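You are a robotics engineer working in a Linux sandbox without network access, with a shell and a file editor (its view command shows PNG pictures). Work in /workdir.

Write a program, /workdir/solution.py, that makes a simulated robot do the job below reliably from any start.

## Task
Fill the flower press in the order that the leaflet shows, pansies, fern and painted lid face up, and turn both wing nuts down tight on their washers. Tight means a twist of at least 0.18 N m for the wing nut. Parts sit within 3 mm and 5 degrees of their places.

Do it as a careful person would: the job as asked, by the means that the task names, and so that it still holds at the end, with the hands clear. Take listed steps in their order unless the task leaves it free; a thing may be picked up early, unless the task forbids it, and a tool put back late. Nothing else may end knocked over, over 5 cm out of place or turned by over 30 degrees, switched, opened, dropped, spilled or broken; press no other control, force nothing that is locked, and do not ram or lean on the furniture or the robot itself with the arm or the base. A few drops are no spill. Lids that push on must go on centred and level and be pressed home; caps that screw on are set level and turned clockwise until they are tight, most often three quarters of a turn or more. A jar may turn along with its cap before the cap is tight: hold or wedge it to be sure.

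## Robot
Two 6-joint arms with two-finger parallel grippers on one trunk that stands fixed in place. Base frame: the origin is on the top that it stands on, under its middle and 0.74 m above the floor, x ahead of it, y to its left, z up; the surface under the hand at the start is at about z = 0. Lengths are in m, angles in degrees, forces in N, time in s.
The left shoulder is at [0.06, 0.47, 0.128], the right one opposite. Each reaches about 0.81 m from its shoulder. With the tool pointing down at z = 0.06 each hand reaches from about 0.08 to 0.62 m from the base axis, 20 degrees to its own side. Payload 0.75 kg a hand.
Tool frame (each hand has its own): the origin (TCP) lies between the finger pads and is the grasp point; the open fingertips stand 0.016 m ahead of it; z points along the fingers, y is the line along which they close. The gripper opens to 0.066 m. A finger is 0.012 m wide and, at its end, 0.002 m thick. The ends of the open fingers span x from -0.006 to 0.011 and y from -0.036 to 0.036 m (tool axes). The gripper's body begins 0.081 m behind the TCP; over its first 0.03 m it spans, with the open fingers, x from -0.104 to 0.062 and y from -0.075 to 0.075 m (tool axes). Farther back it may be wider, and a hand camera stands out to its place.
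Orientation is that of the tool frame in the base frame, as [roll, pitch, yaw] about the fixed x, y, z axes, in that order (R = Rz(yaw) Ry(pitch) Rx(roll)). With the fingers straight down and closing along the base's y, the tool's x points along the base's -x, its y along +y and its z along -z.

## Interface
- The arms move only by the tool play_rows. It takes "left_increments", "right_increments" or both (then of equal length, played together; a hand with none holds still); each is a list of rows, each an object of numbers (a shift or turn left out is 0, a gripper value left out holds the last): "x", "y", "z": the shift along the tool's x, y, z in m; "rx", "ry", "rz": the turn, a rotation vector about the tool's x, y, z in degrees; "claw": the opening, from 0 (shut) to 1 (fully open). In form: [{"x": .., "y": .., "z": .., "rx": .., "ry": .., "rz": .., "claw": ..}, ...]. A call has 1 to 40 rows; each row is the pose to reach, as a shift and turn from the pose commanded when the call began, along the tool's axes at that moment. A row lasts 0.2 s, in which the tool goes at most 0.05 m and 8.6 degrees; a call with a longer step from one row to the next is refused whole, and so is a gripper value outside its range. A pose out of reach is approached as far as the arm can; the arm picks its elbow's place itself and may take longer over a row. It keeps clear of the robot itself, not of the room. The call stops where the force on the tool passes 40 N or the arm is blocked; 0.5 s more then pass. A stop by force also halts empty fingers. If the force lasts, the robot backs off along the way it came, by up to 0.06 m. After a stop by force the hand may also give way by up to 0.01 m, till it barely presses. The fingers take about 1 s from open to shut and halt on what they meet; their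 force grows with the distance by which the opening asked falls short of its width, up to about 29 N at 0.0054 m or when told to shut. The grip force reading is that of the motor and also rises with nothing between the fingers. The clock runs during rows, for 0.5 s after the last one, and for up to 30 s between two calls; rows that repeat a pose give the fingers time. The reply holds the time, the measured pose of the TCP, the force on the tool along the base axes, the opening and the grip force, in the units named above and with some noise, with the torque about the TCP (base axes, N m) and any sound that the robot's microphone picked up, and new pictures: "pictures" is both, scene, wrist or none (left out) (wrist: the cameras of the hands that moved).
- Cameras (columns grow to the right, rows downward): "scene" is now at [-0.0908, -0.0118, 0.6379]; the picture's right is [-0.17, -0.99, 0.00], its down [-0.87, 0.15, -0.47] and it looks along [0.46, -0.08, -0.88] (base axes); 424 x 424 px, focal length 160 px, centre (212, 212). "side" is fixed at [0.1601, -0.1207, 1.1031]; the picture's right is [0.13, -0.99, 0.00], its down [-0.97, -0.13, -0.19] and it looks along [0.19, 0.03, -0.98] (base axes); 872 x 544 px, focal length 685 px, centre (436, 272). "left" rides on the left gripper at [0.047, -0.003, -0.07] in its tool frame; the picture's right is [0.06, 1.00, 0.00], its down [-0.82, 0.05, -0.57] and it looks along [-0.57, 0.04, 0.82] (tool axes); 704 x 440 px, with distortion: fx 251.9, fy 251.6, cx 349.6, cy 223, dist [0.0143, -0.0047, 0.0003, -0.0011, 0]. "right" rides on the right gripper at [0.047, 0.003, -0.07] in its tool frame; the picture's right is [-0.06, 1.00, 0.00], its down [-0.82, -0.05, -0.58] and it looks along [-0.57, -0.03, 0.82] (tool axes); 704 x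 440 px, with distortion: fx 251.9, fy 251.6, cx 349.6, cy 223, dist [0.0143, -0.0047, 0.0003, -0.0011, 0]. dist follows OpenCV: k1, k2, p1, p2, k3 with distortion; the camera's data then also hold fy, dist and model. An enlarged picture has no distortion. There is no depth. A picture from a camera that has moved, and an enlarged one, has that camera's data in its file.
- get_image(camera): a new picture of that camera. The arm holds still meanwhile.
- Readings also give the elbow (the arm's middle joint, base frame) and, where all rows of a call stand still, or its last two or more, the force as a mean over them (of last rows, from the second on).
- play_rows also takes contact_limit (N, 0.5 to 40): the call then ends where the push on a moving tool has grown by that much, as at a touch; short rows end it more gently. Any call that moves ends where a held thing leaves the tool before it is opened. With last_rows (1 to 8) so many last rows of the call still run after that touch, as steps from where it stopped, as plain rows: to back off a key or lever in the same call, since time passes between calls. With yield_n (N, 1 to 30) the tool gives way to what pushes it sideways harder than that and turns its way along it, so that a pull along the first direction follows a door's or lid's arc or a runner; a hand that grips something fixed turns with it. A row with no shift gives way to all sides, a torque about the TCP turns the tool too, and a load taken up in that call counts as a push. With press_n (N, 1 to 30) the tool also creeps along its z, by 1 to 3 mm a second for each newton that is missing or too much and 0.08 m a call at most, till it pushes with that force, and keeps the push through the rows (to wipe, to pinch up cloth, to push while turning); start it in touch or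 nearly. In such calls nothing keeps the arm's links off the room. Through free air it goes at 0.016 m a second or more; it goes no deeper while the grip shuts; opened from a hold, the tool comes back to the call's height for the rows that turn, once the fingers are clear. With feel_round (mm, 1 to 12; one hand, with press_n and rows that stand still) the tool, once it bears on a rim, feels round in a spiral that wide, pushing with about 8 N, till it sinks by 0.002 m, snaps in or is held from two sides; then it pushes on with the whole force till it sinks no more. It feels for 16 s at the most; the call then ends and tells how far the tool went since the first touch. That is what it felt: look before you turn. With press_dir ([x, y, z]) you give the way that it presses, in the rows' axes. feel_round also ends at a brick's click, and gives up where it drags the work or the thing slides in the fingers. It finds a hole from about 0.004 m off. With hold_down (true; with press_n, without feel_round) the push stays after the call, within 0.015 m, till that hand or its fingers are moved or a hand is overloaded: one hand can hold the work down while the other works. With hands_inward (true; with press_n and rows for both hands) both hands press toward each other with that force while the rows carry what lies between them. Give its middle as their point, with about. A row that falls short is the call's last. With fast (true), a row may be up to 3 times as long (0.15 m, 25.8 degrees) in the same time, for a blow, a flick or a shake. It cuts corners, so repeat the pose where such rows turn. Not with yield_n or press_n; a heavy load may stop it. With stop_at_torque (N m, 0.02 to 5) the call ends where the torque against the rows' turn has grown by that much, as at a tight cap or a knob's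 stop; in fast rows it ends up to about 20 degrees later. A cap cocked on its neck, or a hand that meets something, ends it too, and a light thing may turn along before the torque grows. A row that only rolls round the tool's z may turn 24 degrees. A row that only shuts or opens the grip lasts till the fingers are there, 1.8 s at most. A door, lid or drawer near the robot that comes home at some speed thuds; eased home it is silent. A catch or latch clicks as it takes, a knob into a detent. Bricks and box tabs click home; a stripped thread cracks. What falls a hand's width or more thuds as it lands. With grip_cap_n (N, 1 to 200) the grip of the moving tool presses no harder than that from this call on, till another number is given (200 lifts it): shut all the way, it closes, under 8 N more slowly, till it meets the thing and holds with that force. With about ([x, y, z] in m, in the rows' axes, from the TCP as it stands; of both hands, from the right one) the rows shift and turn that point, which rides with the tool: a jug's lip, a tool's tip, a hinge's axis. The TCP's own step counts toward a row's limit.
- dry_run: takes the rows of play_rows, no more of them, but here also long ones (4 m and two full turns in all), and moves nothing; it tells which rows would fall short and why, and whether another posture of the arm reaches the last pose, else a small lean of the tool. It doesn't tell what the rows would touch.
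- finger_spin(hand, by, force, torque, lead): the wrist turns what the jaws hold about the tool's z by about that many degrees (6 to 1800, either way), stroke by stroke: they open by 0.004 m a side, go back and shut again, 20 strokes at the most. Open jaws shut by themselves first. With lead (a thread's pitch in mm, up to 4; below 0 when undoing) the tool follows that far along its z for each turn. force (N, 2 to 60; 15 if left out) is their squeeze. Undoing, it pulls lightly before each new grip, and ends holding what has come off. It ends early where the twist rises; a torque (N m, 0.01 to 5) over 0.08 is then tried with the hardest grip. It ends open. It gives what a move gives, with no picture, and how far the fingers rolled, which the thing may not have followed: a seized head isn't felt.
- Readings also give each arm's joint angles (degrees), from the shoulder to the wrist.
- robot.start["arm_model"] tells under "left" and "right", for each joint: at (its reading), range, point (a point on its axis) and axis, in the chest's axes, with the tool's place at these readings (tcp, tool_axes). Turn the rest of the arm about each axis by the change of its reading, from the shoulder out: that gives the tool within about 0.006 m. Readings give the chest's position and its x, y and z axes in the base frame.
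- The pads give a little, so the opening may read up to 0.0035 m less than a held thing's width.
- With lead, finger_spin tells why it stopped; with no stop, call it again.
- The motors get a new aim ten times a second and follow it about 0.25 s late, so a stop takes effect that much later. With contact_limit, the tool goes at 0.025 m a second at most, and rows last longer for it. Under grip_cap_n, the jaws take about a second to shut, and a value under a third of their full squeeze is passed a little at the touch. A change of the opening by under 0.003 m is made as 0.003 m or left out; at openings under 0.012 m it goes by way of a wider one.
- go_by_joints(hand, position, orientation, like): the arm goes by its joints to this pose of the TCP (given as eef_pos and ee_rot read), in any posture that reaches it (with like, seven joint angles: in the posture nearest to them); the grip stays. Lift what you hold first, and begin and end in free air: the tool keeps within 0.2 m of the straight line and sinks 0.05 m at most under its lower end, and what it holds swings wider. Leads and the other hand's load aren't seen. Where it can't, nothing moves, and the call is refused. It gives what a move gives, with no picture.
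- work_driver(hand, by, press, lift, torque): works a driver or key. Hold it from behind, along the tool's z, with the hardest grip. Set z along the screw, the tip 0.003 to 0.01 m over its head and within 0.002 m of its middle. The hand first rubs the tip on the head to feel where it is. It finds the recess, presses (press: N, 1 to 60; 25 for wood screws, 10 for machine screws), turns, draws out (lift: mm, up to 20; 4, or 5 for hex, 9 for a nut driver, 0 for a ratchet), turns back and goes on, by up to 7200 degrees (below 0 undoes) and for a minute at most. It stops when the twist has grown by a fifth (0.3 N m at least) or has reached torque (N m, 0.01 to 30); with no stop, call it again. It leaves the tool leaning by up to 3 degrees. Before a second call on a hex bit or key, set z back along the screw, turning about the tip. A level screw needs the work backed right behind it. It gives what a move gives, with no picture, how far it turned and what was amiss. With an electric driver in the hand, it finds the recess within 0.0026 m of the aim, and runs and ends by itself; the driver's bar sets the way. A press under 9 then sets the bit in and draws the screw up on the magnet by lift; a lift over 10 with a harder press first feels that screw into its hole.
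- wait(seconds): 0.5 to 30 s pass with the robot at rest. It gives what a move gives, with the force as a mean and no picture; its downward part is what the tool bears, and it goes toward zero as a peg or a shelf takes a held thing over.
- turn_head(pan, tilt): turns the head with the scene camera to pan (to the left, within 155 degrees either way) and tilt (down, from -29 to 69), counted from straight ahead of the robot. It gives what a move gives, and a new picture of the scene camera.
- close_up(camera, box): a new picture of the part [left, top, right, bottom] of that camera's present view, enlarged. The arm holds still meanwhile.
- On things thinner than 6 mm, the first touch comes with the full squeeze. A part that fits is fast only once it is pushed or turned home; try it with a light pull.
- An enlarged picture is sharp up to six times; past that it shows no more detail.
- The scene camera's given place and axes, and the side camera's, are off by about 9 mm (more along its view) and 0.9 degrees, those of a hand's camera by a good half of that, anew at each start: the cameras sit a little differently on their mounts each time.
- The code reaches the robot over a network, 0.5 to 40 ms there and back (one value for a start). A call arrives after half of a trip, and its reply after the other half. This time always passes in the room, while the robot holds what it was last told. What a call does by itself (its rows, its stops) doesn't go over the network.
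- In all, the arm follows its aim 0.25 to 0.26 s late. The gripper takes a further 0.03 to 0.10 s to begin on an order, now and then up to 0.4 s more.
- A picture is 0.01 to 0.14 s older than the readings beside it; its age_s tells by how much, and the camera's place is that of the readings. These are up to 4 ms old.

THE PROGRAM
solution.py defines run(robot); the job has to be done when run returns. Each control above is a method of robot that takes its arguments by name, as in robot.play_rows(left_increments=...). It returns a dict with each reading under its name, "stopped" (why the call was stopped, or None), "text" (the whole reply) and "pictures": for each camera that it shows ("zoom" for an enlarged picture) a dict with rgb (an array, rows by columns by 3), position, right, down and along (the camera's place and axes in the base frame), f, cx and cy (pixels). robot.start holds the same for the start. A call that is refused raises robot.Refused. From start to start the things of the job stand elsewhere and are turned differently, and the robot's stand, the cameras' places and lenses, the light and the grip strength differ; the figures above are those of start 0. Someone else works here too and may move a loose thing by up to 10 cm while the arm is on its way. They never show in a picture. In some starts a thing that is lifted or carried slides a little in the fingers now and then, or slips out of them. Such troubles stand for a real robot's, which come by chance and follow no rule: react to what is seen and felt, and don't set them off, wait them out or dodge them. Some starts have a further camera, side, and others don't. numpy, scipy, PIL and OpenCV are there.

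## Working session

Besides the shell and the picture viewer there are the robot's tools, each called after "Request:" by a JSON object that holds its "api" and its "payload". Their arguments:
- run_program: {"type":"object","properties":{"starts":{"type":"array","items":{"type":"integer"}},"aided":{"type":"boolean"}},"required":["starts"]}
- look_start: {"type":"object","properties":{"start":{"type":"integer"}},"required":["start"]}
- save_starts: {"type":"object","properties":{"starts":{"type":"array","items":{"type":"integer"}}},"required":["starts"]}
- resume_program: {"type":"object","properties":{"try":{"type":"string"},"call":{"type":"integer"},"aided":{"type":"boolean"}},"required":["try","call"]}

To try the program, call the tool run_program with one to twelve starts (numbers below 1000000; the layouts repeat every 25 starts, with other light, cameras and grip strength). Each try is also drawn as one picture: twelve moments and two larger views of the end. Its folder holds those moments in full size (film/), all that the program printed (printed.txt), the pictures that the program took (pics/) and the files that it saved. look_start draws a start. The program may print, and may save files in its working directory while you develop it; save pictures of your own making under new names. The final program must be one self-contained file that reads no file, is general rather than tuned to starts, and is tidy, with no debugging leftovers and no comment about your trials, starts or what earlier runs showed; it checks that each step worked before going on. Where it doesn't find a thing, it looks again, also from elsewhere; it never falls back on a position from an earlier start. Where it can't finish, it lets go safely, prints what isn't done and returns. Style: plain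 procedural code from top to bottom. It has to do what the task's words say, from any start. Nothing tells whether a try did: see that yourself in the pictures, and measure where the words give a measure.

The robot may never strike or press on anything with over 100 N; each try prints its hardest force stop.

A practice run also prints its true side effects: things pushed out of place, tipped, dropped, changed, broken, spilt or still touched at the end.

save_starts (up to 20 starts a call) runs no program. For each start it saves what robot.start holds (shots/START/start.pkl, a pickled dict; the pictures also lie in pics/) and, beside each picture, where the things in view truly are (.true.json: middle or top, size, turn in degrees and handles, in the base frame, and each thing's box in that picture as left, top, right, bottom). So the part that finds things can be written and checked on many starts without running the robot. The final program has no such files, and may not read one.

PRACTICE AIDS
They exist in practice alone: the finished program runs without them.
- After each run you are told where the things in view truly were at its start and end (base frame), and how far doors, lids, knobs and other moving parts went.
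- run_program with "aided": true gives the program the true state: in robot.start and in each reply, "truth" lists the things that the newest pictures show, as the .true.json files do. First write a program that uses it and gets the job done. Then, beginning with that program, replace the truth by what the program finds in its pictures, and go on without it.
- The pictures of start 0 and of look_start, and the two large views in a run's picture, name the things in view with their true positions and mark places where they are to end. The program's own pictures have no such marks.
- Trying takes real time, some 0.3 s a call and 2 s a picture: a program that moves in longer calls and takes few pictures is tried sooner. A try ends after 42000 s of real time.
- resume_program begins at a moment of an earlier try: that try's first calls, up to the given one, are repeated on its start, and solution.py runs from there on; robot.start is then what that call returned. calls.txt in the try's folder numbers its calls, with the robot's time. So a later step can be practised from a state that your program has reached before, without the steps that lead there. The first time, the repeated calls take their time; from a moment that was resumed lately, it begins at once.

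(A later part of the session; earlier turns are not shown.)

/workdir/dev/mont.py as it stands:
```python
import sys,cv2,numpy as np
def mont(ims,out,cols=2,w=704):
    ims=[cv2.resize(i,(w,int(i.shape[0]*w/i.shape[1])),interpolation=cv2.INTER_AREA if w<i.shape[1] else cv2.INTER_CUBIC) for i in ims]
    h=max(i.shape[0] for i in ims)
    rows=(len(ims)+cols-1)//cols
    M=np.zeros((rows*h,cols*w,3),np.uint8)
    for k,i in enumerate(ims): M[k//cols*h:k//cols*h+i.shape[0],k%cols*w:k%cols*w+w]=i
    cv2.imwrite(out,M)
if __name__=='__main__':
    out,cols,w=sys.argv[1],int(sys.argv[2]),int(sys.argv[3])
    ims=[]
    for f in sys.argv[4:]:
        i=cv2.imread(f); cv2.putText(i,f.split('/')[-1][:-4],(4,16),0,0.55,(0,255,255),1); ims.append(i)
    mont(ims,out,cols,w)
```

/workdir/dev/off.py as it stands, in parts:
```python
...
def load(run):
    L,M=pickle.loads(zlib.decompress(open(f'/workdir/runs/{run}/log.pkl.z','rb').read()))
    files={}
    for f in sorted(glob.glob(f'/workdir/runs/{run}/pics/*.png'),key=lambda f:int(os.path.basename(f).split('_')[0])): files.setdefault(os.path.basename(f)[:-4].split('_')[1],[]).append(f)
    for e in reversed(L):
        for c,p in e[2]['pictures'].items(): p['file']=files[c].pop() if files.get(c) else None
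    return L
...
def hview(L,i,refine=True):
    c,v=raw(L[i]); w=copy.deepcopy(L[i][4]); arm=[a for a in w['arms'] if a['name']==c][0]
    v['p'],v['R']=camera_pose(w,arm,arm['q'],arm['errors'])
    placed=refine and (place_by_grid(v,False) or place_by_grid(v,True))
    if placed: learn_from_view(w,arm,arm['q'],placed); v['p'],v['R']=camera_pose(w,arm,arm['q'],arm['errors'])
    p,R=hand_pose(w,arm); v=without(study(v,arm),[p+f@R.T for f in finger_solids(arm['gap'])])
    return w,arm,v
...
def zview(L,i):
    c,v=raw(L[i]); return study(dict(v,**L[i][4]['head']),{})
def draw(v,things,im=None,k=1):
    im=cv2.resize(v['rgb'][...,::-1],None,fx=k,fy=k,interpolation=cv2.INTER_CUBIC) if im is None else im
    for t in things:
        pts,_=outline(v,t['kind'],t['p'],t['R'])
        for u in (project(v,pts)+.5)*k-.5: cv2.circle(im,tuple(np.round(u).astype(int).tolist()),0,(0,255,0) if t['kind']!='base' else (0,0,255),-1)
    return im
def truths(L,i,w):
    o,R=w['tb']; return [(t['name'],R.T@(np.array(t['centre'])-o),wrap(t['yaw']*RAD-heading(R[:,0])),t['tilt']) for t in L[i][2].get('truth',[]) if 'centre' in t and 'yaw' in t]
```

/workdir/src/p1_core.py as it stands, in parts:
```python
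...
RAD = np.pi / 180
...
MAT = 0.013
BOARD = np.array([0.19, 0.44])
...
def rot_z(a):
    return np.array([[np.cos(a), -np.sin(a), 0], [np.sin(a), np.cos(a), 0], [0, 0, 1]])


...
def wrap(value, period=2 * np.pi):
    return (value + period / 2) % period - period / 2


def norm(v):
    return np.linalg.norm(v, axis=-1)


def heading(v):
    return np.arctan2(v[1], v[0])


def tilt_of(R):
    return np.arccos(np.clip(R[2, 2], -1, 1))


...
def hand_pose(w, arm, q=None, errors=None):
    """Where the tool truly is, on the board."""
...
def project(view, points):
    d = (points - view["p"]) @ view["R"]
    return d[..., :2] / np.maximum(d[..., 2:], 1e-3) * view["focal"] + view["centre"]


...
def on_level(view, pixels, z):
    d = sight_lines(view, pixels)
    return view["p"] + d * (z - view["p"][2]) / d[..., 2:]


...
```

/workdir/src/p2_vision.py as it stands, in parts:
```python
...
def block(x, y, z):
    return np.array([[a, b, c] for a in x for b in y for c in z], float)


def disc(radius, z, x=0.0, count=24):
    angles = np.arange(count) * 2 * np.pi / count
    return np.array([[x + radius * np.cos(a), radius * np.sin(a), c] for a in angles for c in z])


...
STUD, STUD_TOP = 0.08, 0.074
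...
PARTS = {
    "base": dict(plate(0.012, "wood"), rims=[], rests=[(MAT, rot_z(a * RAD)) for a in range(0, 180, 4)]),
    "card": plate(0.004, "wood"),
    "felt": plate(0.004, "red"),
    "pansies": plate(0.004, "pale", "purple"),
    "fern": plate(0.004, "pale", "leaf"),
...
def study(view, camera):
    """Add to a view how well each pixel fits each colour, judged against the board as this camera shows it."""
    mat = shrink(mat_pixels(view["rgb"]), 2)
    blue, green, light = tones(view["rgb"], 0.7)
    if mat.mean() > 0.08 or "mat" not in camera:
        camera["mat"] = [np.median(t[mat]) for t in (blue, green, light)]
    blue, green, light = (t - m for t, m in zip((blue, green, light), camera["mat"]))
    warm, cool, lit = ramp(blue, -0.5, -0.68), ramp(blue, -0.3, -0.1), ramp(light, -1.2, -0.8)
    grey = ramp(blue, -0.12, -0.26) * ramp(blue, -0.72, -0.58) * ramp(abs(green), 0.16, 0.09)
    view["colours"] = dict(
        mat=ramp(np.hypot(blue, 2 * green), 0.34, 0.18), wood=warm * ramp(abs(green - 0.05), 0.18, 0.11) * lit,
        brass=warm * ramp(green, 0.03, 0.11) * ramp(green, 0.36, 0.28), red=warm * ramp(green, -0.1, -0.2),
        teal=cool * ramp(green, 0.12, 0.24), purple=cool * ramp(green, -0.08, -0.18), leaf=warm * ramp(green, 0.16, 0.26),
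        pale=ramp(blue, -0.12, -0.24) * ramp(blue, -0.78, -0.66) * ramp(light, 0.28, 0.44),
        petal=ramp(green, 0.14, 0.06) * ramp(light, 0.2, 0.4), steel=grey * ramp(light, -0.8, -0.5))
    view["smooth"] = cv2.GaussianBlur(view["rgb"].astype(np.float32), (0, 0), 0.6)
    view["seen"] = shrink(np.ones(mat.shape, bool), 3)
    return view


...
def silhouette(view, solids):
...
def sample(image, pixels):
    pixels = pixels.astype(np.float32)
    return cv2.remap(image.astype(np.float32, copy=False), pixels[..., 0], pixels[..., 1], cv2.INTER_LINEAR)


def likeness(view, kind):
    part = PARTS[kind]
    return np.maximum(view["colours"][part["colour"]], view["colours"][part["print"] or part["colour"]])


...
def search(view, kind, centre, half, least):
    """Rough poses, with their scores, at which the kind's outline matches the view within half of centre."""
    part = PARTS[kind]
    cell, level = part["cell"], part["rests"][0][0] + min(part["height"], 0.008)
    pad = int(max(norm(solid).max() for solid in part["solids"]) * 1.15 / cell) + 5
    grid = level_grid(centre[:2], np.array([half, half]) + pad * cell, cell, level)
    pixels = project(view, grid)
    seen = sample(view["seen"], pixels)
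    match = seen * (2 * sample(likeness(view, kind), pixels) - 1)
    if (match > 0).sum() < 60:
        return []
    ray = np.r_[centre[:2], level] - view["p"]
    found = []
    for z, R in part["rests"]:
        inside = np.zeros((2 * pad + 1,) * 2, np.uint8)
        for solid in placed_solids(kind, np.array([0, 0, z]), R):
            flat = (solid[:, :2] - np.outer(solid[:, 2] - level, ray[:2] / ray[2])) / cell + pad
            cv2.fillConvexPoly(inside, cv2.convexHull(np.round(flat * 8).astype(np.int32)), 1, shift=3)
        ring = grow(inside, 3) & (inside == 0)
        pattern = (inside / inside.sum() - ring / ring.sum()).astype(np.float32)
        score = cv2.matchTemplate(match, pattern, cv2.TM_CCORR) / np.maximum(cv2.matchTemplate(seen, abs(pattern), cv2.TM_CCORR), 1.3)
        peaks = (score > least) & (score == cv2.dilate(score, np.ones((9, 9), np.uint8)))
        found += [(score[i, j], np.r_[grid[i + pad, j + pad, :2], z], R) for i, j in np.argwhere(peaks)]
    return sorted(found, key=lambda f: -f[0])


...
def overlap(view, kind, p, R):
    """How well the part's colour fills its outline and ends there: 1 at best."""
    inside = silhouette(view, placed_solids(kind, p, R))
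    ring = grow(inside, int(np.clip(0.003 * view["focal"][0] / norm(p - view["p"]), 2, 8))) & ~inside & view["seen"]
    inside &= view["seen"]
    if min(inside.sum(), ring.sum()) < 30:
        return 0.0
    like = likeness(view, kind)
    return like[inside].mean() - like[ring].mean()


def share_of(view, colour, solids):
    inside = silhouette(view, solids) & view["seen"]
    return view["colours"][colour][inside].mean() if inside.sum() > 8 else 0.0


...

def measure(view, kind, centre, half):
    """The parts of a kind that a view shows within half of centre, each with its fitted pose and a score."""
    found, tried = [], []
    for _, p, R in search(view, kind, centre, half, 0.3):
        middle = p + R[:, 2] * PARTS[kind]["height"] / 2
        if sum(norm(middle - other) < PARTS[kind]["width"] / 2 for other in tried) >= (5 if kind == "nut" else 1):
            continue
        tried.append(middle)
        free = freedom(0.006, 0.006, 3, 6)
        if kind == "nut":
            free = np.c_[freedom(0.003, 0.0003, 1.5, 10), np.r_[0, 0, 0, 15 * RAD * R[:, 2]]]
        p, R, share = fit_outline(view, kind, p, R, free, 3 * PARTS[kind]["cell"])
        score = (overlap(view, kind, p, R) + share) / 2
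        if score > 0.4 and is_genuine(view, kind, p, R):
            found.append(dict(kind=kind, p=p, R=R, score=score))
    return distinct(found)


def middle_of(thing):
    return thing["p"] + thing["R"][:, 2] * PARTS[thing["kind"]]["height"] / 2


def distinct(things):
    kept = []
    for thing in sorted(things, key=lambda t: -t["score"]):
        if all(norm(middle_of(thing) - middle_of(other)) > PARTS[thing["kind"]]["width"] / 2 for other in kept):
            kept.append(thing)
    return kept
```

Request:
{"api": "run_program", "payload": {"starts": [1,4,9,15], "aided": true}}

```text
start 1: the program ran to its end; ended at 150 s after 90 calls; force stops 0; side effects: none; picture: runs/013_start1/film.png
truly, at the start (base frame, m): flower press base middle [0.471, -0.064, 0.05], turned -35.0 degrees; corrugated card middle [0.395, 0.066, 0.023], turned -180.0 degrees; pansy blotter middle [0.395, -0.33, 0.023], turned -180.0 degrees; felt pad middle [0.395, -0.246, 0.023], turned -180.0 degrees; corrugated card middle [0.395, 0.234, 0.023], turned -180.0 degrees; fern blotter middle [0.395, 0.15, 0.023], turned -180.0 degrees; felt pad middle [0.395, 0.318, 0.023], turned -180.0 degrees; corrugated card middle [0.395, -0.498, 0.023], turned -180.0 degrees; painted press lid middle [0.395, -0.414, 0.027], turned -180.0 degrees; thick washer middle [0.305, 0.005, 0.023], turned 90.0 degrees; thick washer middle [0.305, -0.185, 0.023], turned 90.0 degrees; wing nut middle [0.235, -0.296, 0.02], turned -39.0 degrees; wing nut middle [0.246, -0.011, 0.02], turned 86.0 degrees; flower press project board middle [0.375, -0.09, 0.011], turned -90.0 degrees
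truly, at the end (base frame, m): flower press base middle [0.471, -0.064, 0.05], turned -35.0 degrees; corrugated card middle [0.395, 0.066, 0.023], turned -180.0 degrees; pansy blotter middle [0.395, -0.33, 0.023], turned -180.0 degrees; felt pad middle [0.395, -0.246, 0.023], turned -180.0 degrees; corrugated card middle [0.395, 0.234, 0.023], turned -180.0 degrees; fern blotter middle [0.395, 0.15, 0.023], turned -180.0 degrees; felt pad middle [0.395, 0.318, 0.023], turned -180.0 degrees; corrugated card middle [0.395, -0.498, 0.023], turned -180.0 degrees; painted press lid middle [0.395, -0.414, 0.027], turned -180.0 degrees; thick washer middle [0.305, 0.005, 0.023], turned 90.0 degrees; thick washer middle [0.305, -0.185, 0.023], turned 90.0 degrees; wing nut middle [0.235, -0.296, 0.02], turned -39.0 degrees; wing nut middle [0.246, -0.011, 0.02], turned 86.0 degrees; dress form middle [0.65, 0.62, 0.424], turned to -0.0 degrees (shut 0.0, open 360.0)
truly, parts that move: dress form turns from 0 (shut) to 360 (open) degrees: -0 at the start, -0 to -0 on the way, -0 at the end
MARK 35 calibrated t=77

start 4: the program ran to its end; ended at 166 s after 97 calls; force stops 0; side effects: none; picture: runs/013_start4/film.png
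truly, at the start (base frame, m): flower press base middle [0.435, -0.114, 0.05], turned -56.0 degrees; corrugated card middle [0.373, 0.04, 0.023], turned -179.0 degrees; pansy blotter middle [0.378, -0.356, 0.023], turned -179.0 degrees; felt pad middle [0.377, -0.272, 0.023], turned -179.0 degrees; corrugated card middle [0.371, 0.208, 0.023], turned -179.0 degrees; fern blotter middle [0.372, 0.124, 0.023], turned -179.0 degrees; felt pad middle [0.37, 0.292, 0.023], turned -179.0 degrees; corrugated card middle [0.381, -0.524, 0.023], turned -179.0 degrees; painted press lid middle [0.38, -0.44, 0.027], turned -179.0 degrees; thick washer middle [0.284, -0.022, 0.023], turned 91.0 degrees; thick washer middle [0.287, -0.212, 0.023], turned 91.0 degrees; wing nut middle [0.195, -0.116, 0.02], turned 2.0 degrees; wing nut middle [0.206, 0.017, 0.02], turned 20.0 degrees; flower press project board middle [0.355, -0.116, 0.011], turned -89.0 degrees; flower press leaflet middle [0.675, -0.099, 0.133], turned -92.0 degrees; red cloth weight middle [0.663, 0.238, 0.05], turned 90.0 degrees
truly, at the end (base frame, m): flower press base middle [0.435, -0.114, 0.05], turned -56.0 degrees; corrugated card middle [0.373, 0.04, 0.023], turned -179.0 degrees; pansy blotter middle [0.378, -0.356, 0.023], turned -179.0 degrees; felt pad middle [0.377, -0.272, 0.023], turned -179.0 degrees; corrugated card middle [0.371, 0.208, 0.023], turned -179.0 degrees; fern blotter middle [0.372, 0.124, 0.023], turned -179.0 degrees; felt pad middle [0.37, 0.292, 0.023], turned -179.0 degrees; corrugated card middle [0.381, -0.524, 0.023], turned -179.0 degrees; painted press lid middle [0.38, -0.44, 0.027], turned -179.0 degrees; thick washer middle [0.284, -0.022, 0.023], turned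 91.0 degrees; thick washer middle [0.287, -0.212, 0.023], turned 91.0 degrees; wing nut middle [0.195, -0.116, 0.02], turned 2.0 degrees; wing nut middle [0.206, 0.017, 0.02], turned 20.0 degrees; dress form middle [0.65, 0.62, 0.424], turned to -0.0 degrees (shut 0.0, open 360.0)
truly, parts that move: dress form turns from 0 (shut) to 360 (open) degrees: -0 at the start, -0 to -0 on the way, -0 at the end
MARK 35 calibrated t=77

start 9: the program ran to its end; ended at 168 s after 97 calls; force stops 0; side effects: none; picture: runs/013_start9/film.png
truly, at the start (base frame, m): flower press base middle [0.378, -0.039, 0.05], turned -161.0 degrees; corrugated card middle [0.39, 0.117, 0.023], turned -179.0 degrees; pansy blotter middle [0.395, -0.279, 0.023], turned -179.0 degrees; felt pad middle [0.394, -0.195, 0.023], turned -179.0 degrees; corrugated card middle [0.388, 0.285, 0.023], turned -179.0 degrees; fern blotter middle [0.389, 0.201, 0.023], turned -179.0 degrees; felt pad middle [0.387, 0.369, 0.023], turned -179.0 degrees; corrugated card middle [0.398, -0.447, 0.023], turned -179.0 degrees; painted press lid middle [0.396, -0.363, 0.027], turned -179.0 degrees; thick washer middle [0.301, 0.055, 0.023], turned 91.0 degrees; thick washer middle [0.304, -0.135, 0.023], turned 91.0 degrees; wing nut middle [0.224, -0.111, 0.02], turned 38.0 degrees; wing nut middle [0.259, -0.371, 0.02], turned -57.0 degrees; flower press project board middle [0.372, -0.039, 0.011], turned -89.0 degrees; flower press leaflet middle [0.716, 0.0, 0.133], turned -97.0 degrees; yellow baby t-shirt middle [0.709, -0.363, 0.036], its own corners (two of the hem, then the upper outer ends) [[0.686, -0.325, 0.005], [0.765, -0.326, 0.006], [0.704, -0.453, 0.005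], [0.634, -0.332, 0.006]], the middle of its top edge [0.656, -0.379, 0.01], 23% lying open
truly, at the end (base frame, m): flower press base middle [0.378, -0.039, 0.05], turned -161.0 degrees; corrugated card middle [0.39, 0.117, 0.023], turned -179.0 degrees; pansy blotter middle [0.395, -0.279, 0.023], turned -179.0 degrees; felt pad middle [0.394, -0.195, 0.023], turned -179.0 degrees; corrugated card middle [0.388, 0.285, 0.023], turned -179.0 degrees; fern blotter middle [0.389, 0.201, 0.023], turned -179.0 degrees; felt pad middle [0.387, 0.369, 0.023], turned -179.0 degrees; corrugated card middle [0.398, -0.447, 0.023], turned -179.0 degrees; painted press lid middle [0.396, -0.363, 0.027], turned -179.0 degrees; thick washer middle [0.301, 0.055, 0.023], turned 91.0 degrees; thick washer middle [0.304, -0.135, 0.023], turned 91.0 degrees; wing nut middle [0.224, -0.111, 0.02], turned 38.0 degrees; wing nut middle [0.259, -0.371, 0.02], turned -57.0 degrees
MARK 35 calibrated t=77

start 15: the program ran to its end; ended at 159 s after 95 calls; force stops 0; side effects: none; picture: runs/013_start15/film.png
truly, at the start (base frame, m): flower press base middle [0.443, -0.094, 0.05], turned 69.0 degrees; corrugated card middle [0.399, 0.064, 0.023], turned -180.0 degrees; pansy blotter middle [0.4, -0.332, 0.023], turned -180.0 degrees; felt pad middle [0.4, -0.248, 0.023], turned -180.0 degrees; corrugated card middle [0.399, 0.232, 0.023], turned -180.0 degrees; fern blotter middle [0.399, 0.148, 0.023], turned -180.0 degrees; felt pad middle [0.398, 0.316, 0.023], turned -180.0 degrees; corrugated card middle [0.401, -0.5, 0.023], turned -180.0 degrees; painted press lid middle [0.4, -0.416, 0.027], turned -180.0 degrees; thick washer middle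 [0.309, 0.003, 0.023], turned 90.0 degrees; thick washer middle [0.31, -0.187, 0.023], turned 90.0 degrees; wing nut middle [0.231, 0.077, 0.02], turned -77.0 degrees; wing nut middle [0.314, -0.032, 0.02], turned -18.0 degrees; flower press project board middle [0.38, -0.092, 0.011], turned -90.0 degrees; flower press leaflet middle [0.702, -0.101, 0.133], turned -88.0 degrees; red cloth weight middle [0.663, 0.238, 0.05], turned 90.0 degrees
truly, at the end (base frame, m): flower press base middle [0.443, -0.094, 0.05], turned 69.0 degrees; corrugated card middle [0.399, 0.064, 0.023], turned -180.0 degrees; pansy blotter middle [0.4, -0.332, 0.023], turned -180.0 degrees; felt pad middle [0.4, -0.248, 0.023], turned -180.0 degrees; corrugated card middle [0.399, 0.232, 0.023], turned -180.0 degrees; fern blotter middle [0.399, 0.148, 0.023], turned -180.0 degrees; felt pad middle [0.398, 0.316, 0.023], turned -180.0 degrees; corrugated card middle [0.401, -0.5, 0.023], turned -180.0 degrees; painted press lid middle [0.4, -0.416, 0.027], turned -180.0 degrees; thick washer middle [0.309, 0.003, 0.023], turned 90.0 degrees; thick washer middle [0.31, -0.187, 0.023], turned 90.0 degrees; wing nut middle [0.231, 0.077, 0.02], turned -77.0 degrees; wing nut middle [0.314, -0.032, 0.02], turned -18.0 degrees; dress form middle [0.65, 0.62, 0.424], turned to -0.0 degrees (shut 0.0, open 360.0)
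truly, parts that move: dress form turns from 0 (shut) to 360 (open) degrees: -0 at the start, -0 to -0 on the way, -0 at the end
MARK 35 calibrated t=77
```

```bash
cd /workdir; cat >> src/p2_vision.py <<'EOF'


def scan(views, kind):
    """All parts of a kind in the head's pictures of the two halves of the board."""
    found = []
    for view, side in zip(views, (1, -1)):
        for x in (-0.15, 0.0, 0.15):
            for y in (0.075, 0.225, 0.375):
                found += measure(view, kind, np.array([x, side * y]), 0.09)
    return distinct(found)
EOF
cat > dev/t16.py <<'EOF'
exec(open('dev/off.py').read())
names={'base':'press base','card':'corr','felt':'felt','pansies':'pansy','fern':'fern','lid':'painted','washer':'washer','nut':'wing nut'}
ims=[]
for run in sys.argv[1:]:
    L=load(run); Z=[i for i,e in enumerate(L) if 'zoom' in e[2]['pictures']][1:3]
    V=[zview(L,i) for i in Z[::-1]]; w=L[Z[0]][4]; T=truths(L,0,w); A=[]
    out=[]
    for kind in names:
        t=time.time(); F=scan(V,kind); A+=F; tr=[x for x in T if names[kind] in x[0]]
        out.append('%s(%d/%d %.0fs) '%(kind,len(F),len(tr),time.time()-t)+' '.join('%.2f:%.0f'%(f['score'],min(norm(middle_of(f)[:2]-x[1][:2]) for x in tr)*1000) for f in F))
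    print(run,V[0]['rgb'].shape,' | '.join(out))
    ims+=[draw(v,A) for v in V]
mont(ims,'pics/a1.png',4,480)
EOF
python3 dev/t16.py 013_start1 013_start4 013_start9 013_start15
```

```text
013_start1 (424, 424, 3) base(10/1 5s) 0.87:3 0.69:126 0.68:147 0.57:116 0.56:66 0.55:115 0.46:159 0.42:190 0.41:332 0.41:130 | card(18/3 5s) 0.96:2 0.95:1 0.67:191 0.63:6 0.60:39 0.59:39 0.59:331 0.57:206 0.54:189 0.54:309 0.53:199 0.51:188 0.49:231 0.43:225 0.42:301 0.41:108 0.41:198 0.40:268 | felt(4/2 3s) 0.95:5 0.90:3 0.60:40 0.56:39 | pansies(3/1 4s) 0.91:5 0.58:43 0.55:46 | fern(2/1 3s) 0.92:2 0.58:38 | lid(6/1 4s) 0.94:4 0.78:564 0.66:84 0.58:41 0.46:358 0.43:566 | washer(8/2 0s) 0.85:4 0.83:2 0.77:251 0.76:282 0.75:249 0.74:271 0.45:243 0.41:173 | nut(2/2 2s) 0.89:2 0.84:5
013_start4 (424, 424, 3) base(4/1 4s) 0.96:5 0.67:246 0.57:312 0.43:364 | card(10/3 4s) 0.97:1 0.96:1 0.73:207 0.61:39 0.60:40 0.59:6 0.56:224 0.47:94 0.42:79 0.41:269 | felt(4/2 3s) 0.93:5 0.91:3 0.60:39 0.58:40 | pansies(3/1 4s) 0.92:6 0.59:43 0.55:45 | fern(2/1 3s) 0.93:1 0.58:39 | lid(9/1 4s) 0.91:4 0.74:564 0.65:81 0.60:37 0.57:326 0.56:353 0.55:303 0.48:331 0.45:80 | washer(6/2 1s) 0.80:251 0.78:283 0.78:252 0.76:272 0.45:319 0.42:291 | nut(2/2 3s) 0.88:1 0.84:3
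013_start9 (424, 424, 3) base(6/1 5s) 0.83:8 0.71:243 0.56:244 0.56:221 0.46:207 0.45:195 | card(20/3 5s) 0.97:3 0.94:2 0.63:151 0.63:189 0.62:6 0.61:192 0.60:40 0.59:39 0.58:177 0.54:192 0.54:197 0.49:201 0.47:202 0.46:241 0.45:334 0.43:288 0.42:275 0.41:259 0.41:269 0.40:254 | felt(4/2 3s) 0.95:6 0.87:3 0.61:40 0.55:39 | pansies(3/1 3s) 0.92:5 0.58:43 0.54:47 | fern(2/1 3s) 0.94:3 0.59:39 | lid(9/1 4s) 0.94:4 0.70:81 0.66:339 0.61:561 0.59:38 0.59:366 0.58:319 0.46:342 0.43:546 | washer(8/2 1s) 0.88:3 0.86:2 0.69:281 0.68:249 0.65:248 0.64:270 0.46:288 0.43:313 | nut(5/2 3s) 0.88:3 0.80:4 0.49:318 0.42:320 0.41:317
013_start15 (424, 424, 3) base(1/1 4s) 0.97:4 | card(20/3 4s) 0.96:2 0.95:1 0.62:6 0.60:39 0.60:39 0.56:191 0.50:188 0.48:301 0.46:198 0.44:269 0.43:288 0.43:79 0.42:329 0.42:284 0.42:105 0.41:269 0.41:305 0.41:368 0.41:254 0.40:354 | felt(4/2 2s) 0.93:5 0.91:3 0.60:39 0.56:40 | pansies(3/1 3s) 0.90:4 0.57:41 0.53:46 | fern(2/1 3s) 0.91:1 0.57:38 | lid(8/1 4s) 0.93:4 0.83:564 0.68:81 0.59:38 0.55:290 0.48:566 0.48:320 0.44:230 | washer(9/2 1s) 0.86:4 0.85:251 0.85:281 0.85:271 0.83:249 0.59:303 0.53:300 0.51:182 0.44:315 | nut(7/2 3s) 0.89:1 0.87:2 0.52:482 0.51:469 0.51:445 0.49:544 0.42:498
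```

View /workdir/pics/a1.png

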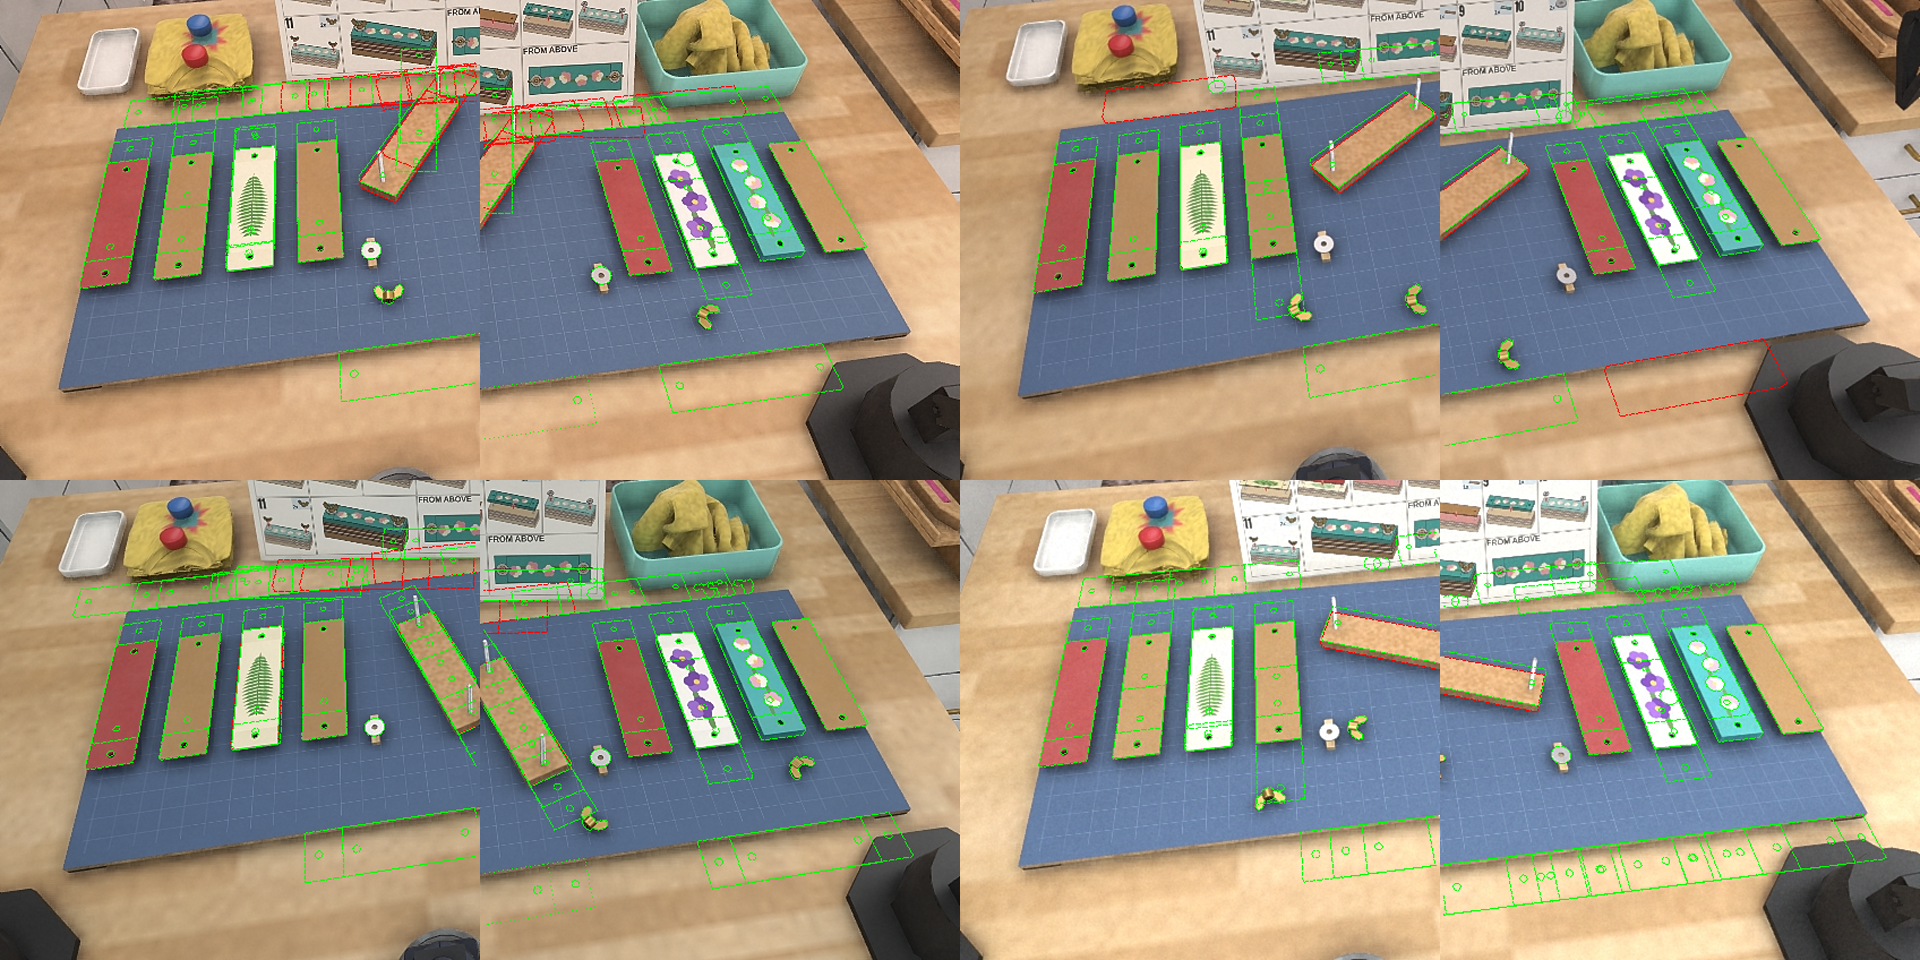

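```bash
cd /workdir; python3 - <<'EOF'
s=open('src/p2_vision.py').read()
s=s.replace('''    view["smooth"] =''','''    view["light"] = light
    beyond = abs(on_level(view, np.indices(mat.shape)[::-1].transpose(1, 2, 0), MAT)[..., :2]) > BOARD - 0.003
    view["table"] = beyond.any(-1) & (view["colours"]["wood"] > 0.3)
    view["smooth"] =''')
s=s.replace('''    seen = sample(view["seen"], pixels)
    match''','''    seen = sample(view["seen"] & ~(view["table"] & (part["colour"] == "wood")), pixels)
    match''')
s=s.replace('''& ~inside & view["seen"]
    inside &= view["seen"]''','''& ~inside & view["seen"]
    ring &= ~(view["table"] & (PARTS[kind]["colour"] == "wood"))
    inside &= view["seen"]''')
a=s.index('def share_of'); b=s.index('def measure')
s=s[:a]+'''def mean_in(view, image, solids):
    inside = silhouette(view, solids) & view["seen"]
    return image[inside].mean() if inside.sum() > 3 else np.nan


def shows_hole(view, kind, p, R, x):
    """Whether the part's colour gives way at one of its holes; None where that is out of sight."""
    z = [PARTS[kind]["height"]]
    hole, face = (project(view, p + disc(radius, z, x) @ R.T)[None] for radius in (0.0015, 0.008))
    if sample(view["seen"], hole).min() < 0.9:
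        return None
    change = [np.median(sample(image, face)) - np.percentile(sample(image, hole), 25) for image in (view["light"], likeness(view, kind))]
    return bool(max(change) > 0.25)


def is_genuine(view, kind, p, R):
    """Tell a part from other things of its colour and size: by its print, its studs or its holes."""
    part = PARTS[kind]
    if kind in ("washer", "nut"):
        return kind == "nut" or shows_hole(view, kind, p, R, 0) is not False
    middle = [p + block((-0.05, 0.05), (-0.015, 0.015), [part["height"]]) @ R.T]
    if part["print"] and not mean_in(view, view["colours"][part["print"]], middle) > 0.12:
        return False
    studs = mean_in(view, view["colours"]["steel"], [p + disc(0.002, (0.02, 0.06), x) @ R.T for x in (-STUD, STUD)]) > 0.4
    if kind == "base":
        return studs
    return any(shows_hole(view, kind, p, R, x) for x in (-STUD, STUD)) and not (kind == "card" and studs)


'''+s[b:]
a=s.index('def distinct')
s=s[:a]+'''def spine(thing):
    """Points along the middle of a part; all of it lies within about half its width of them."""
    reach = 0.07 if PARTS[thing["kind"]]["width"] > 0.05 else 0
    return middle_of(thing) + np.outer(np.linspace(-reach, reach, 15), thing["R"][:, 0])


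def apart(a, b):
    return norm(spine(a)[:, None, :2] - spine(b)[:, :2]).min()


def distinct(things):
    kept = []
    for thing in sorted(things, key=lambda t: -t["score"]):
        if all(apart(thing, other) > PARTS[thing["kind"]]["width"] / 2 for other in kept):
            kept.append(thing)
    return kept


def scan(views, kind):
    """All parts of a kind on the board, in the head's pictures of its two halves."""
    tiles = [(0, 0.22, 0.25)]
    if kind in ("washer", "nut"):
        tiles = [(x, y, 0.08) for x in (-0.15, 0, 0.15) for y in (0.075, 0.225, 0.375)]
    found = [thing for view, side in zip(views, (1, -1)) for x, y, half in tiles
             for thing in measure(view, kind, np.array([x, side * y]), half)]
    return distinct([thing for thing in found if (abs(middle_of(thing)[:2]) < BOARD + 0.03 * (thing["score"] > 0.7)).all()])
'''
open('src/p2_vision.py','w').write(s)
EOF
python3 dev/t16.py 013_start1 013_start4 013_start9 013_start15
cat > dev/t17.py <<'EOF'
exec(open('dev/off.py').read())
names={'base':'press base','card':'corr','felt':'felt','pansies':'pansy','fern':'fern','lid':'painted','washer':'washer','nut':'wing nut'}
ims=[]
for run in sys.argv[1:]:
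    L=load(run); out=[]
    for i,e in enumerate(L):
        if e[0]=='get_image' and 'look' in e[3]:
            w,arm,v=hview(L,i); p,R=hand_pose(w,arm); T=truths(L,i,w)
            t=min((t for t in T if any(n in t[0] for n in names.values())),key=lambda t:norm(t[1][:2]-p[:2])); kind=[k for k in names if names[k] in t[0]][0]
            t0=time.time(); F=measure(v,kind,t[1]+[.004,-.003,0],0.035)
            s='%s %.1fs'%(kind,time.time()-t0)
            for f in F:
                s+=' %.2f d%s'%(f['score'],(middle_of(f)-t[1]+[0,0,.031*(kind=='base')])*1000)
                if kind=='nut': s+=' yaw%.0f tilt%.0f roll%.0f'%(wrap(heading(f['R'][:,2])-t[2]+np.pi/2)/RAD,tilt_of(f['R'])/RAD,np.arcsin(f['R'][2,1])/RAD)
                elif kind!='washer': s+=' yaw%.1f tilt%.1f'%(wrap(heading(f['R'][:,0])-t[2],np.pi)/RAD,tilt_of(f['R'])/RAD)
            out.append(s)
            im=draw(v,F); im[~v['seen']]=im[~v['seen']]//2+np.array([60,0,0],np.uint8)
            ims.append(im)
    print(run,'\n  '+'\n  '.join(out))
mont(ims[:20:2][:9],'pics/a1.png',3,640)
EOF
python3 dev/t17.py 013_start1 013_start4 013_start9 013_start15
```

```text
013_start1 (424, 424, 3) base(2/1 1s) 0.93:3 0.78:147 | card(3/3 1s) 0.96:2 0.94:2 0.78:6 | felt(2/2 0s) 0.95:6 0.90:3 | pansies(1/1 1s) 0.91:5 | fern(1/1 1s) 0.92:2 | lid(3/1 1s) 0.94:4 0.78:564 0.66:83 | washer(6/2 1s) 0.85:4 0.83:2 0.77:251 0.76:282 0.75:249 0.74:271 | nut(2/2 3s) 0.89:2 0.84:5
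013_start4 (424, 424, 3) base(3/1 1s) 0.96:6 0.74:315 0.67:246 | card(3/3 1s) 0.97:1 0.95:2 0.74:6 | felt(2/2 1s) 0.92:6 0.91:3 | pansies(1/1 1s) 0.92:6 | fern(1/1 1s) 0.93:1 | lid(3/1 1s) 0.91:4 0.74:564 0.65:85 | washer(6/2 1s) 0.85:3 0.85:2 0.80:251 0.78:283 0.78:252 0.76:272 | nut(2/2 3s) 0.88:1 0.84:3
013_start9 (424, 424, 3) base(2/1 1s) 0.83:8 0.71:243 | card(3/3 1s) 0.97:3 0.93:3 0.80:5 | felt(2/2 1s) 0.95:6 0.87:3 | pansies(1/1 1s) 0.92:5 | fern(1/1 1s) 0.94:3 | lid(4/1 2s) 0.94:4 0.70:81 0.61:561 0.55:313 | washer(6/2 0s) 0.88:3 0.86:2 0.70:279 0.68:249 0.65:248 0.64:270 | nut(2/2 3s) 0.88:3 0.80:4
013_start15 (424, 424, 3) base(1/1 1s) 0.97:4 | card(3/3 1s) 0.96:2 0.94:2 0.77:6 | felt(2/2 0s) 0.93:5 0.91:3 | pansies(1/1 1s) 0.90:4 | fern(1/1 1s) 0.91:1 | lid(3/1 1s) 0.93:4 0.83:564 0.68:81 | washer(6/2 0s) 0.86:4 0.85:279 0.85:251 0.85:271 0.83:249 0.83:3 | nut(2/2 2s) 0.89:1 0.87:2
013_start1 
  nut 0.2s 0.92 d[-0.1 -0.1 -0.1] yaw1 tilt90 roll3
  washer 0.0s 0.89 d[ 1.7  0.2 -3.6]
  fern 0.1s 0.94 d[ 0.3 -0.1 -0.2] yaw-0.0 tilt0.1
  card 0.2s 0.99 d[ 0.4 -0.  -0.4] yaw-0.0 tilt0.3
  nut 0.2s 0.88 d[ 0.9 -0.6 -0.1] yaw-1 tilt90 roll-4
  washer 0.0s 0.89 d[ 1.7 -0.2 -2.9]
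  card 0.1s 0.98 d[ 0.3 -0.2 -0.2] yaw0.0 tilt0.1
  lid 0.1s 0.68 d[ 7.  -0.2 -2.3] yaw-0.2 tilt1.8
  pansies 0.1s 0.95 d[ 0.2 -0.1 -0.1] yaw-0.1 tilt0.1
  felt 0.1s 0.99 d[ 0.3 -0.  -0.4] yaw-0.0 tilt0.3
013_start4 
  nut 0.2s 0.90 d[ 0.4  0.3 -0.1] yaw-1 tilt90 roll-3
  fern 0.1s 0.95 d[ 0.4 -0.  -0.4] yaw-0.3 tilt0.1
  card 0.2s 0.99 d[ 0.4  0.  -0.5] yaw-0.3 tilt0.1
  nut 0.2s 0.89 d[-0.1 -0.3 -0.2] yaw-0 tilt90 roll5
  washer 0.0s 0.89 d[ 1.4 -0.3 -3.1]
  washer 0.0s 0.90 d[ 0.9 -0.3 -2.9]
  base 0.1s 0.97 d[ 1.  -1.1  3.5] yaw0.2 tilt0.2
  card 0.1s 0.99 d[ 0.1 -0.2  0.2] yaw-0.2 tilt0.3
  lid 0.1s 0.93 d[-0.2 -0.1  0. ] yaw-0.3 tilt0.2
  pansies 0.1s 0.95 d[ 0.8 -0.1 -0.3] yaw-0.3 tilt0.2
  felt 0.1s 0.98 d[ 0.7  0.  -0.6] yaw-0.3 tilt0.2
013_start9 
  washer 0.0s 0.89 d[ 1.5 -0.2 -2.6]
  fern 0.1s 0.96 d[ 0.2  0.1 -0.4] yaw-0.3 tilt0.1
  card 0.2s 0.99 d[ 0.2  0.1 -0.6] yaw-0.3 tilt0.1
  nut 0.2s 0.88 d[ 0.6  0.6 -0. ] yaw-2 tilt89 roll-5
  nut 0.2s 0.90 d[ 0.1 -0.1 -0.2] yaw-1 tilt90 roll-4
  washer 0.0s 0.90 d[ 0.9 -0.2 -3.1]
  base 0.1s 0.98 d[-0.6 -0.5  3.4] yaw-0.4 tilt0.2
  card 0.1s 0.99 d[-0.2 -0.2 -0.9] yaw-0.3 tilt0.2
  lid 0.1s 0.93 d[ 0.7 -0.1 -0.6] yaw-0.3 tilt0.1
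  pansies 0.1s 0.95 d[ 0.5 -0.2 -0.4] yaw-0.3 tilt0.1
  felt 0.1s 0.99 d[ 0.4 -0.1 -0.4] yaw-0.3 tilt0.2
013_start15 
  nut 0.2s 0.92 d[ 0.6  0.4 -0.2] yaw0 tilt91 roll-4
  washer 0.0s 0.90 d[ 1.6 -0.1 -3.4]
  fern 0.1s 0.95 d[ 0.2 -0.1 -0.1] yaw0.1 tilt0.2
  card 0.1s 0.99 d[-0.1 -0.1 -0.2] yaw0.2 tilt0.3
  nut 0.2s 0.91 d[ 0.7  0.  -0.2] yaw-0 tilt91 roll-4
  washer 0.0s 0.91 d[ 1.3 -0.5 -3.5]
  base 0.1s 0.98 d[0.2 1.1 3. ] yaw0.1 tilt0.2
  card 0.2s 0.98 d[-0.1 -0.2 -1.8] yaw0.1 tilt0.2
  lid 0.1s 0.68 d[ 7.4 -0.2 -3.1] yaw0.0 tilt1.8
  pansies 0.1s 0.95 d[ 0.5  0.  -0.4] yaw0.1 tilt0.3
  felt 0.1s 0.99 d[ 0.3  0.  -0.5] yaw0.1 tilt0.3
```

View /workdir/pics/a1.png

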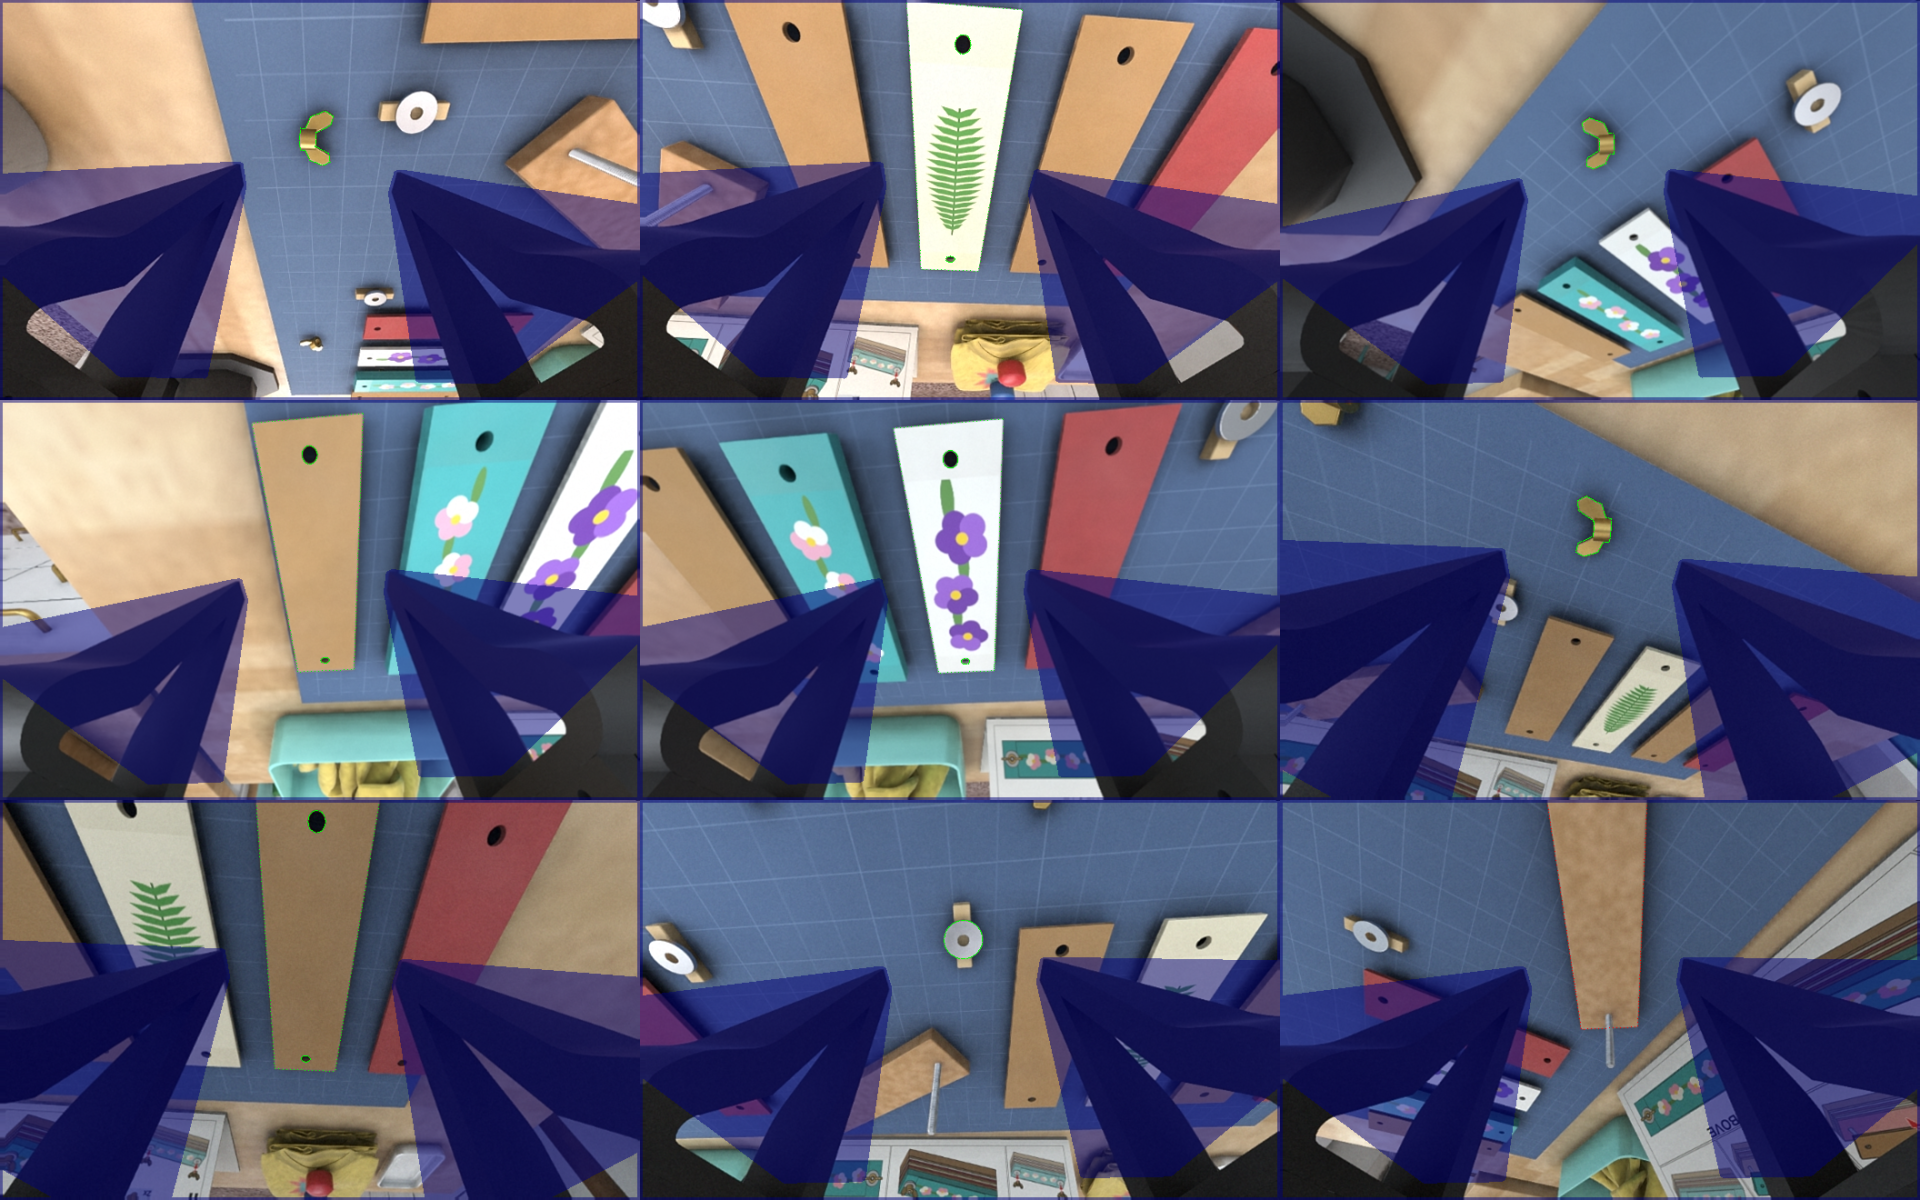

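```bash
cd /workdir; cat > dev/t18.py <<'EOF'
exec(open('dev/off.py').read())
ims=[]
def crop(v,F,c,r=40,k=7):
    im=draw(v,F,k=k); u=project(v,c).astype(int); x0,y0=max(u[0]-r,0),max(u[1]-r,0); return im[y0*k:(y0+2*r)*k,x0*k:(x0+2*r)*k]
for run in ('013_start15','013_start9'):
    L=load(run); n=0
    for i,e in enumerate(L):
        if e[0]=='get_image' and 'look' in e[3]:
            w,arm,v=hview(L,i); p,R=hand_pose(w,arm); T=truths(L,i,w)
            t=min(T,key=lambda t:norm(t[1][:2]-p[:2]))
            if 'washer' in t[0] and n==0:
                n+=1; ims.append(crop(v,[dict(kind='washer',p=np.array([-.07,.095*np.sign(t[1][1]),.021]),R=np.eye(3))],t[1],32,9))
                b=[t for t in T if 'press base' in t[0]][0]; Rb=rot_z(b[2]); pb=np.r_[b[1][:2],MAT]
                c=min((pb+Rb[:,0]*s*.08+[0,0,.02] for s in (1,-1)),key=lambda c:norm(c-p))
                ims.append(crop(v,[dict(kind='base',p=pb,R=Rb),dict(kind='studs',p=pb,R=Rb)],c,72,4))
            if 'nut' in t[0] and len(ims)%3==0: ims.append(crop(v,measure(v,'nut',t[1],.02),t[1],32,9))
mont(ims,'pics/a1.png',3,576)
EOF
python3 dev/t18.py
```

```text
(no output)
```

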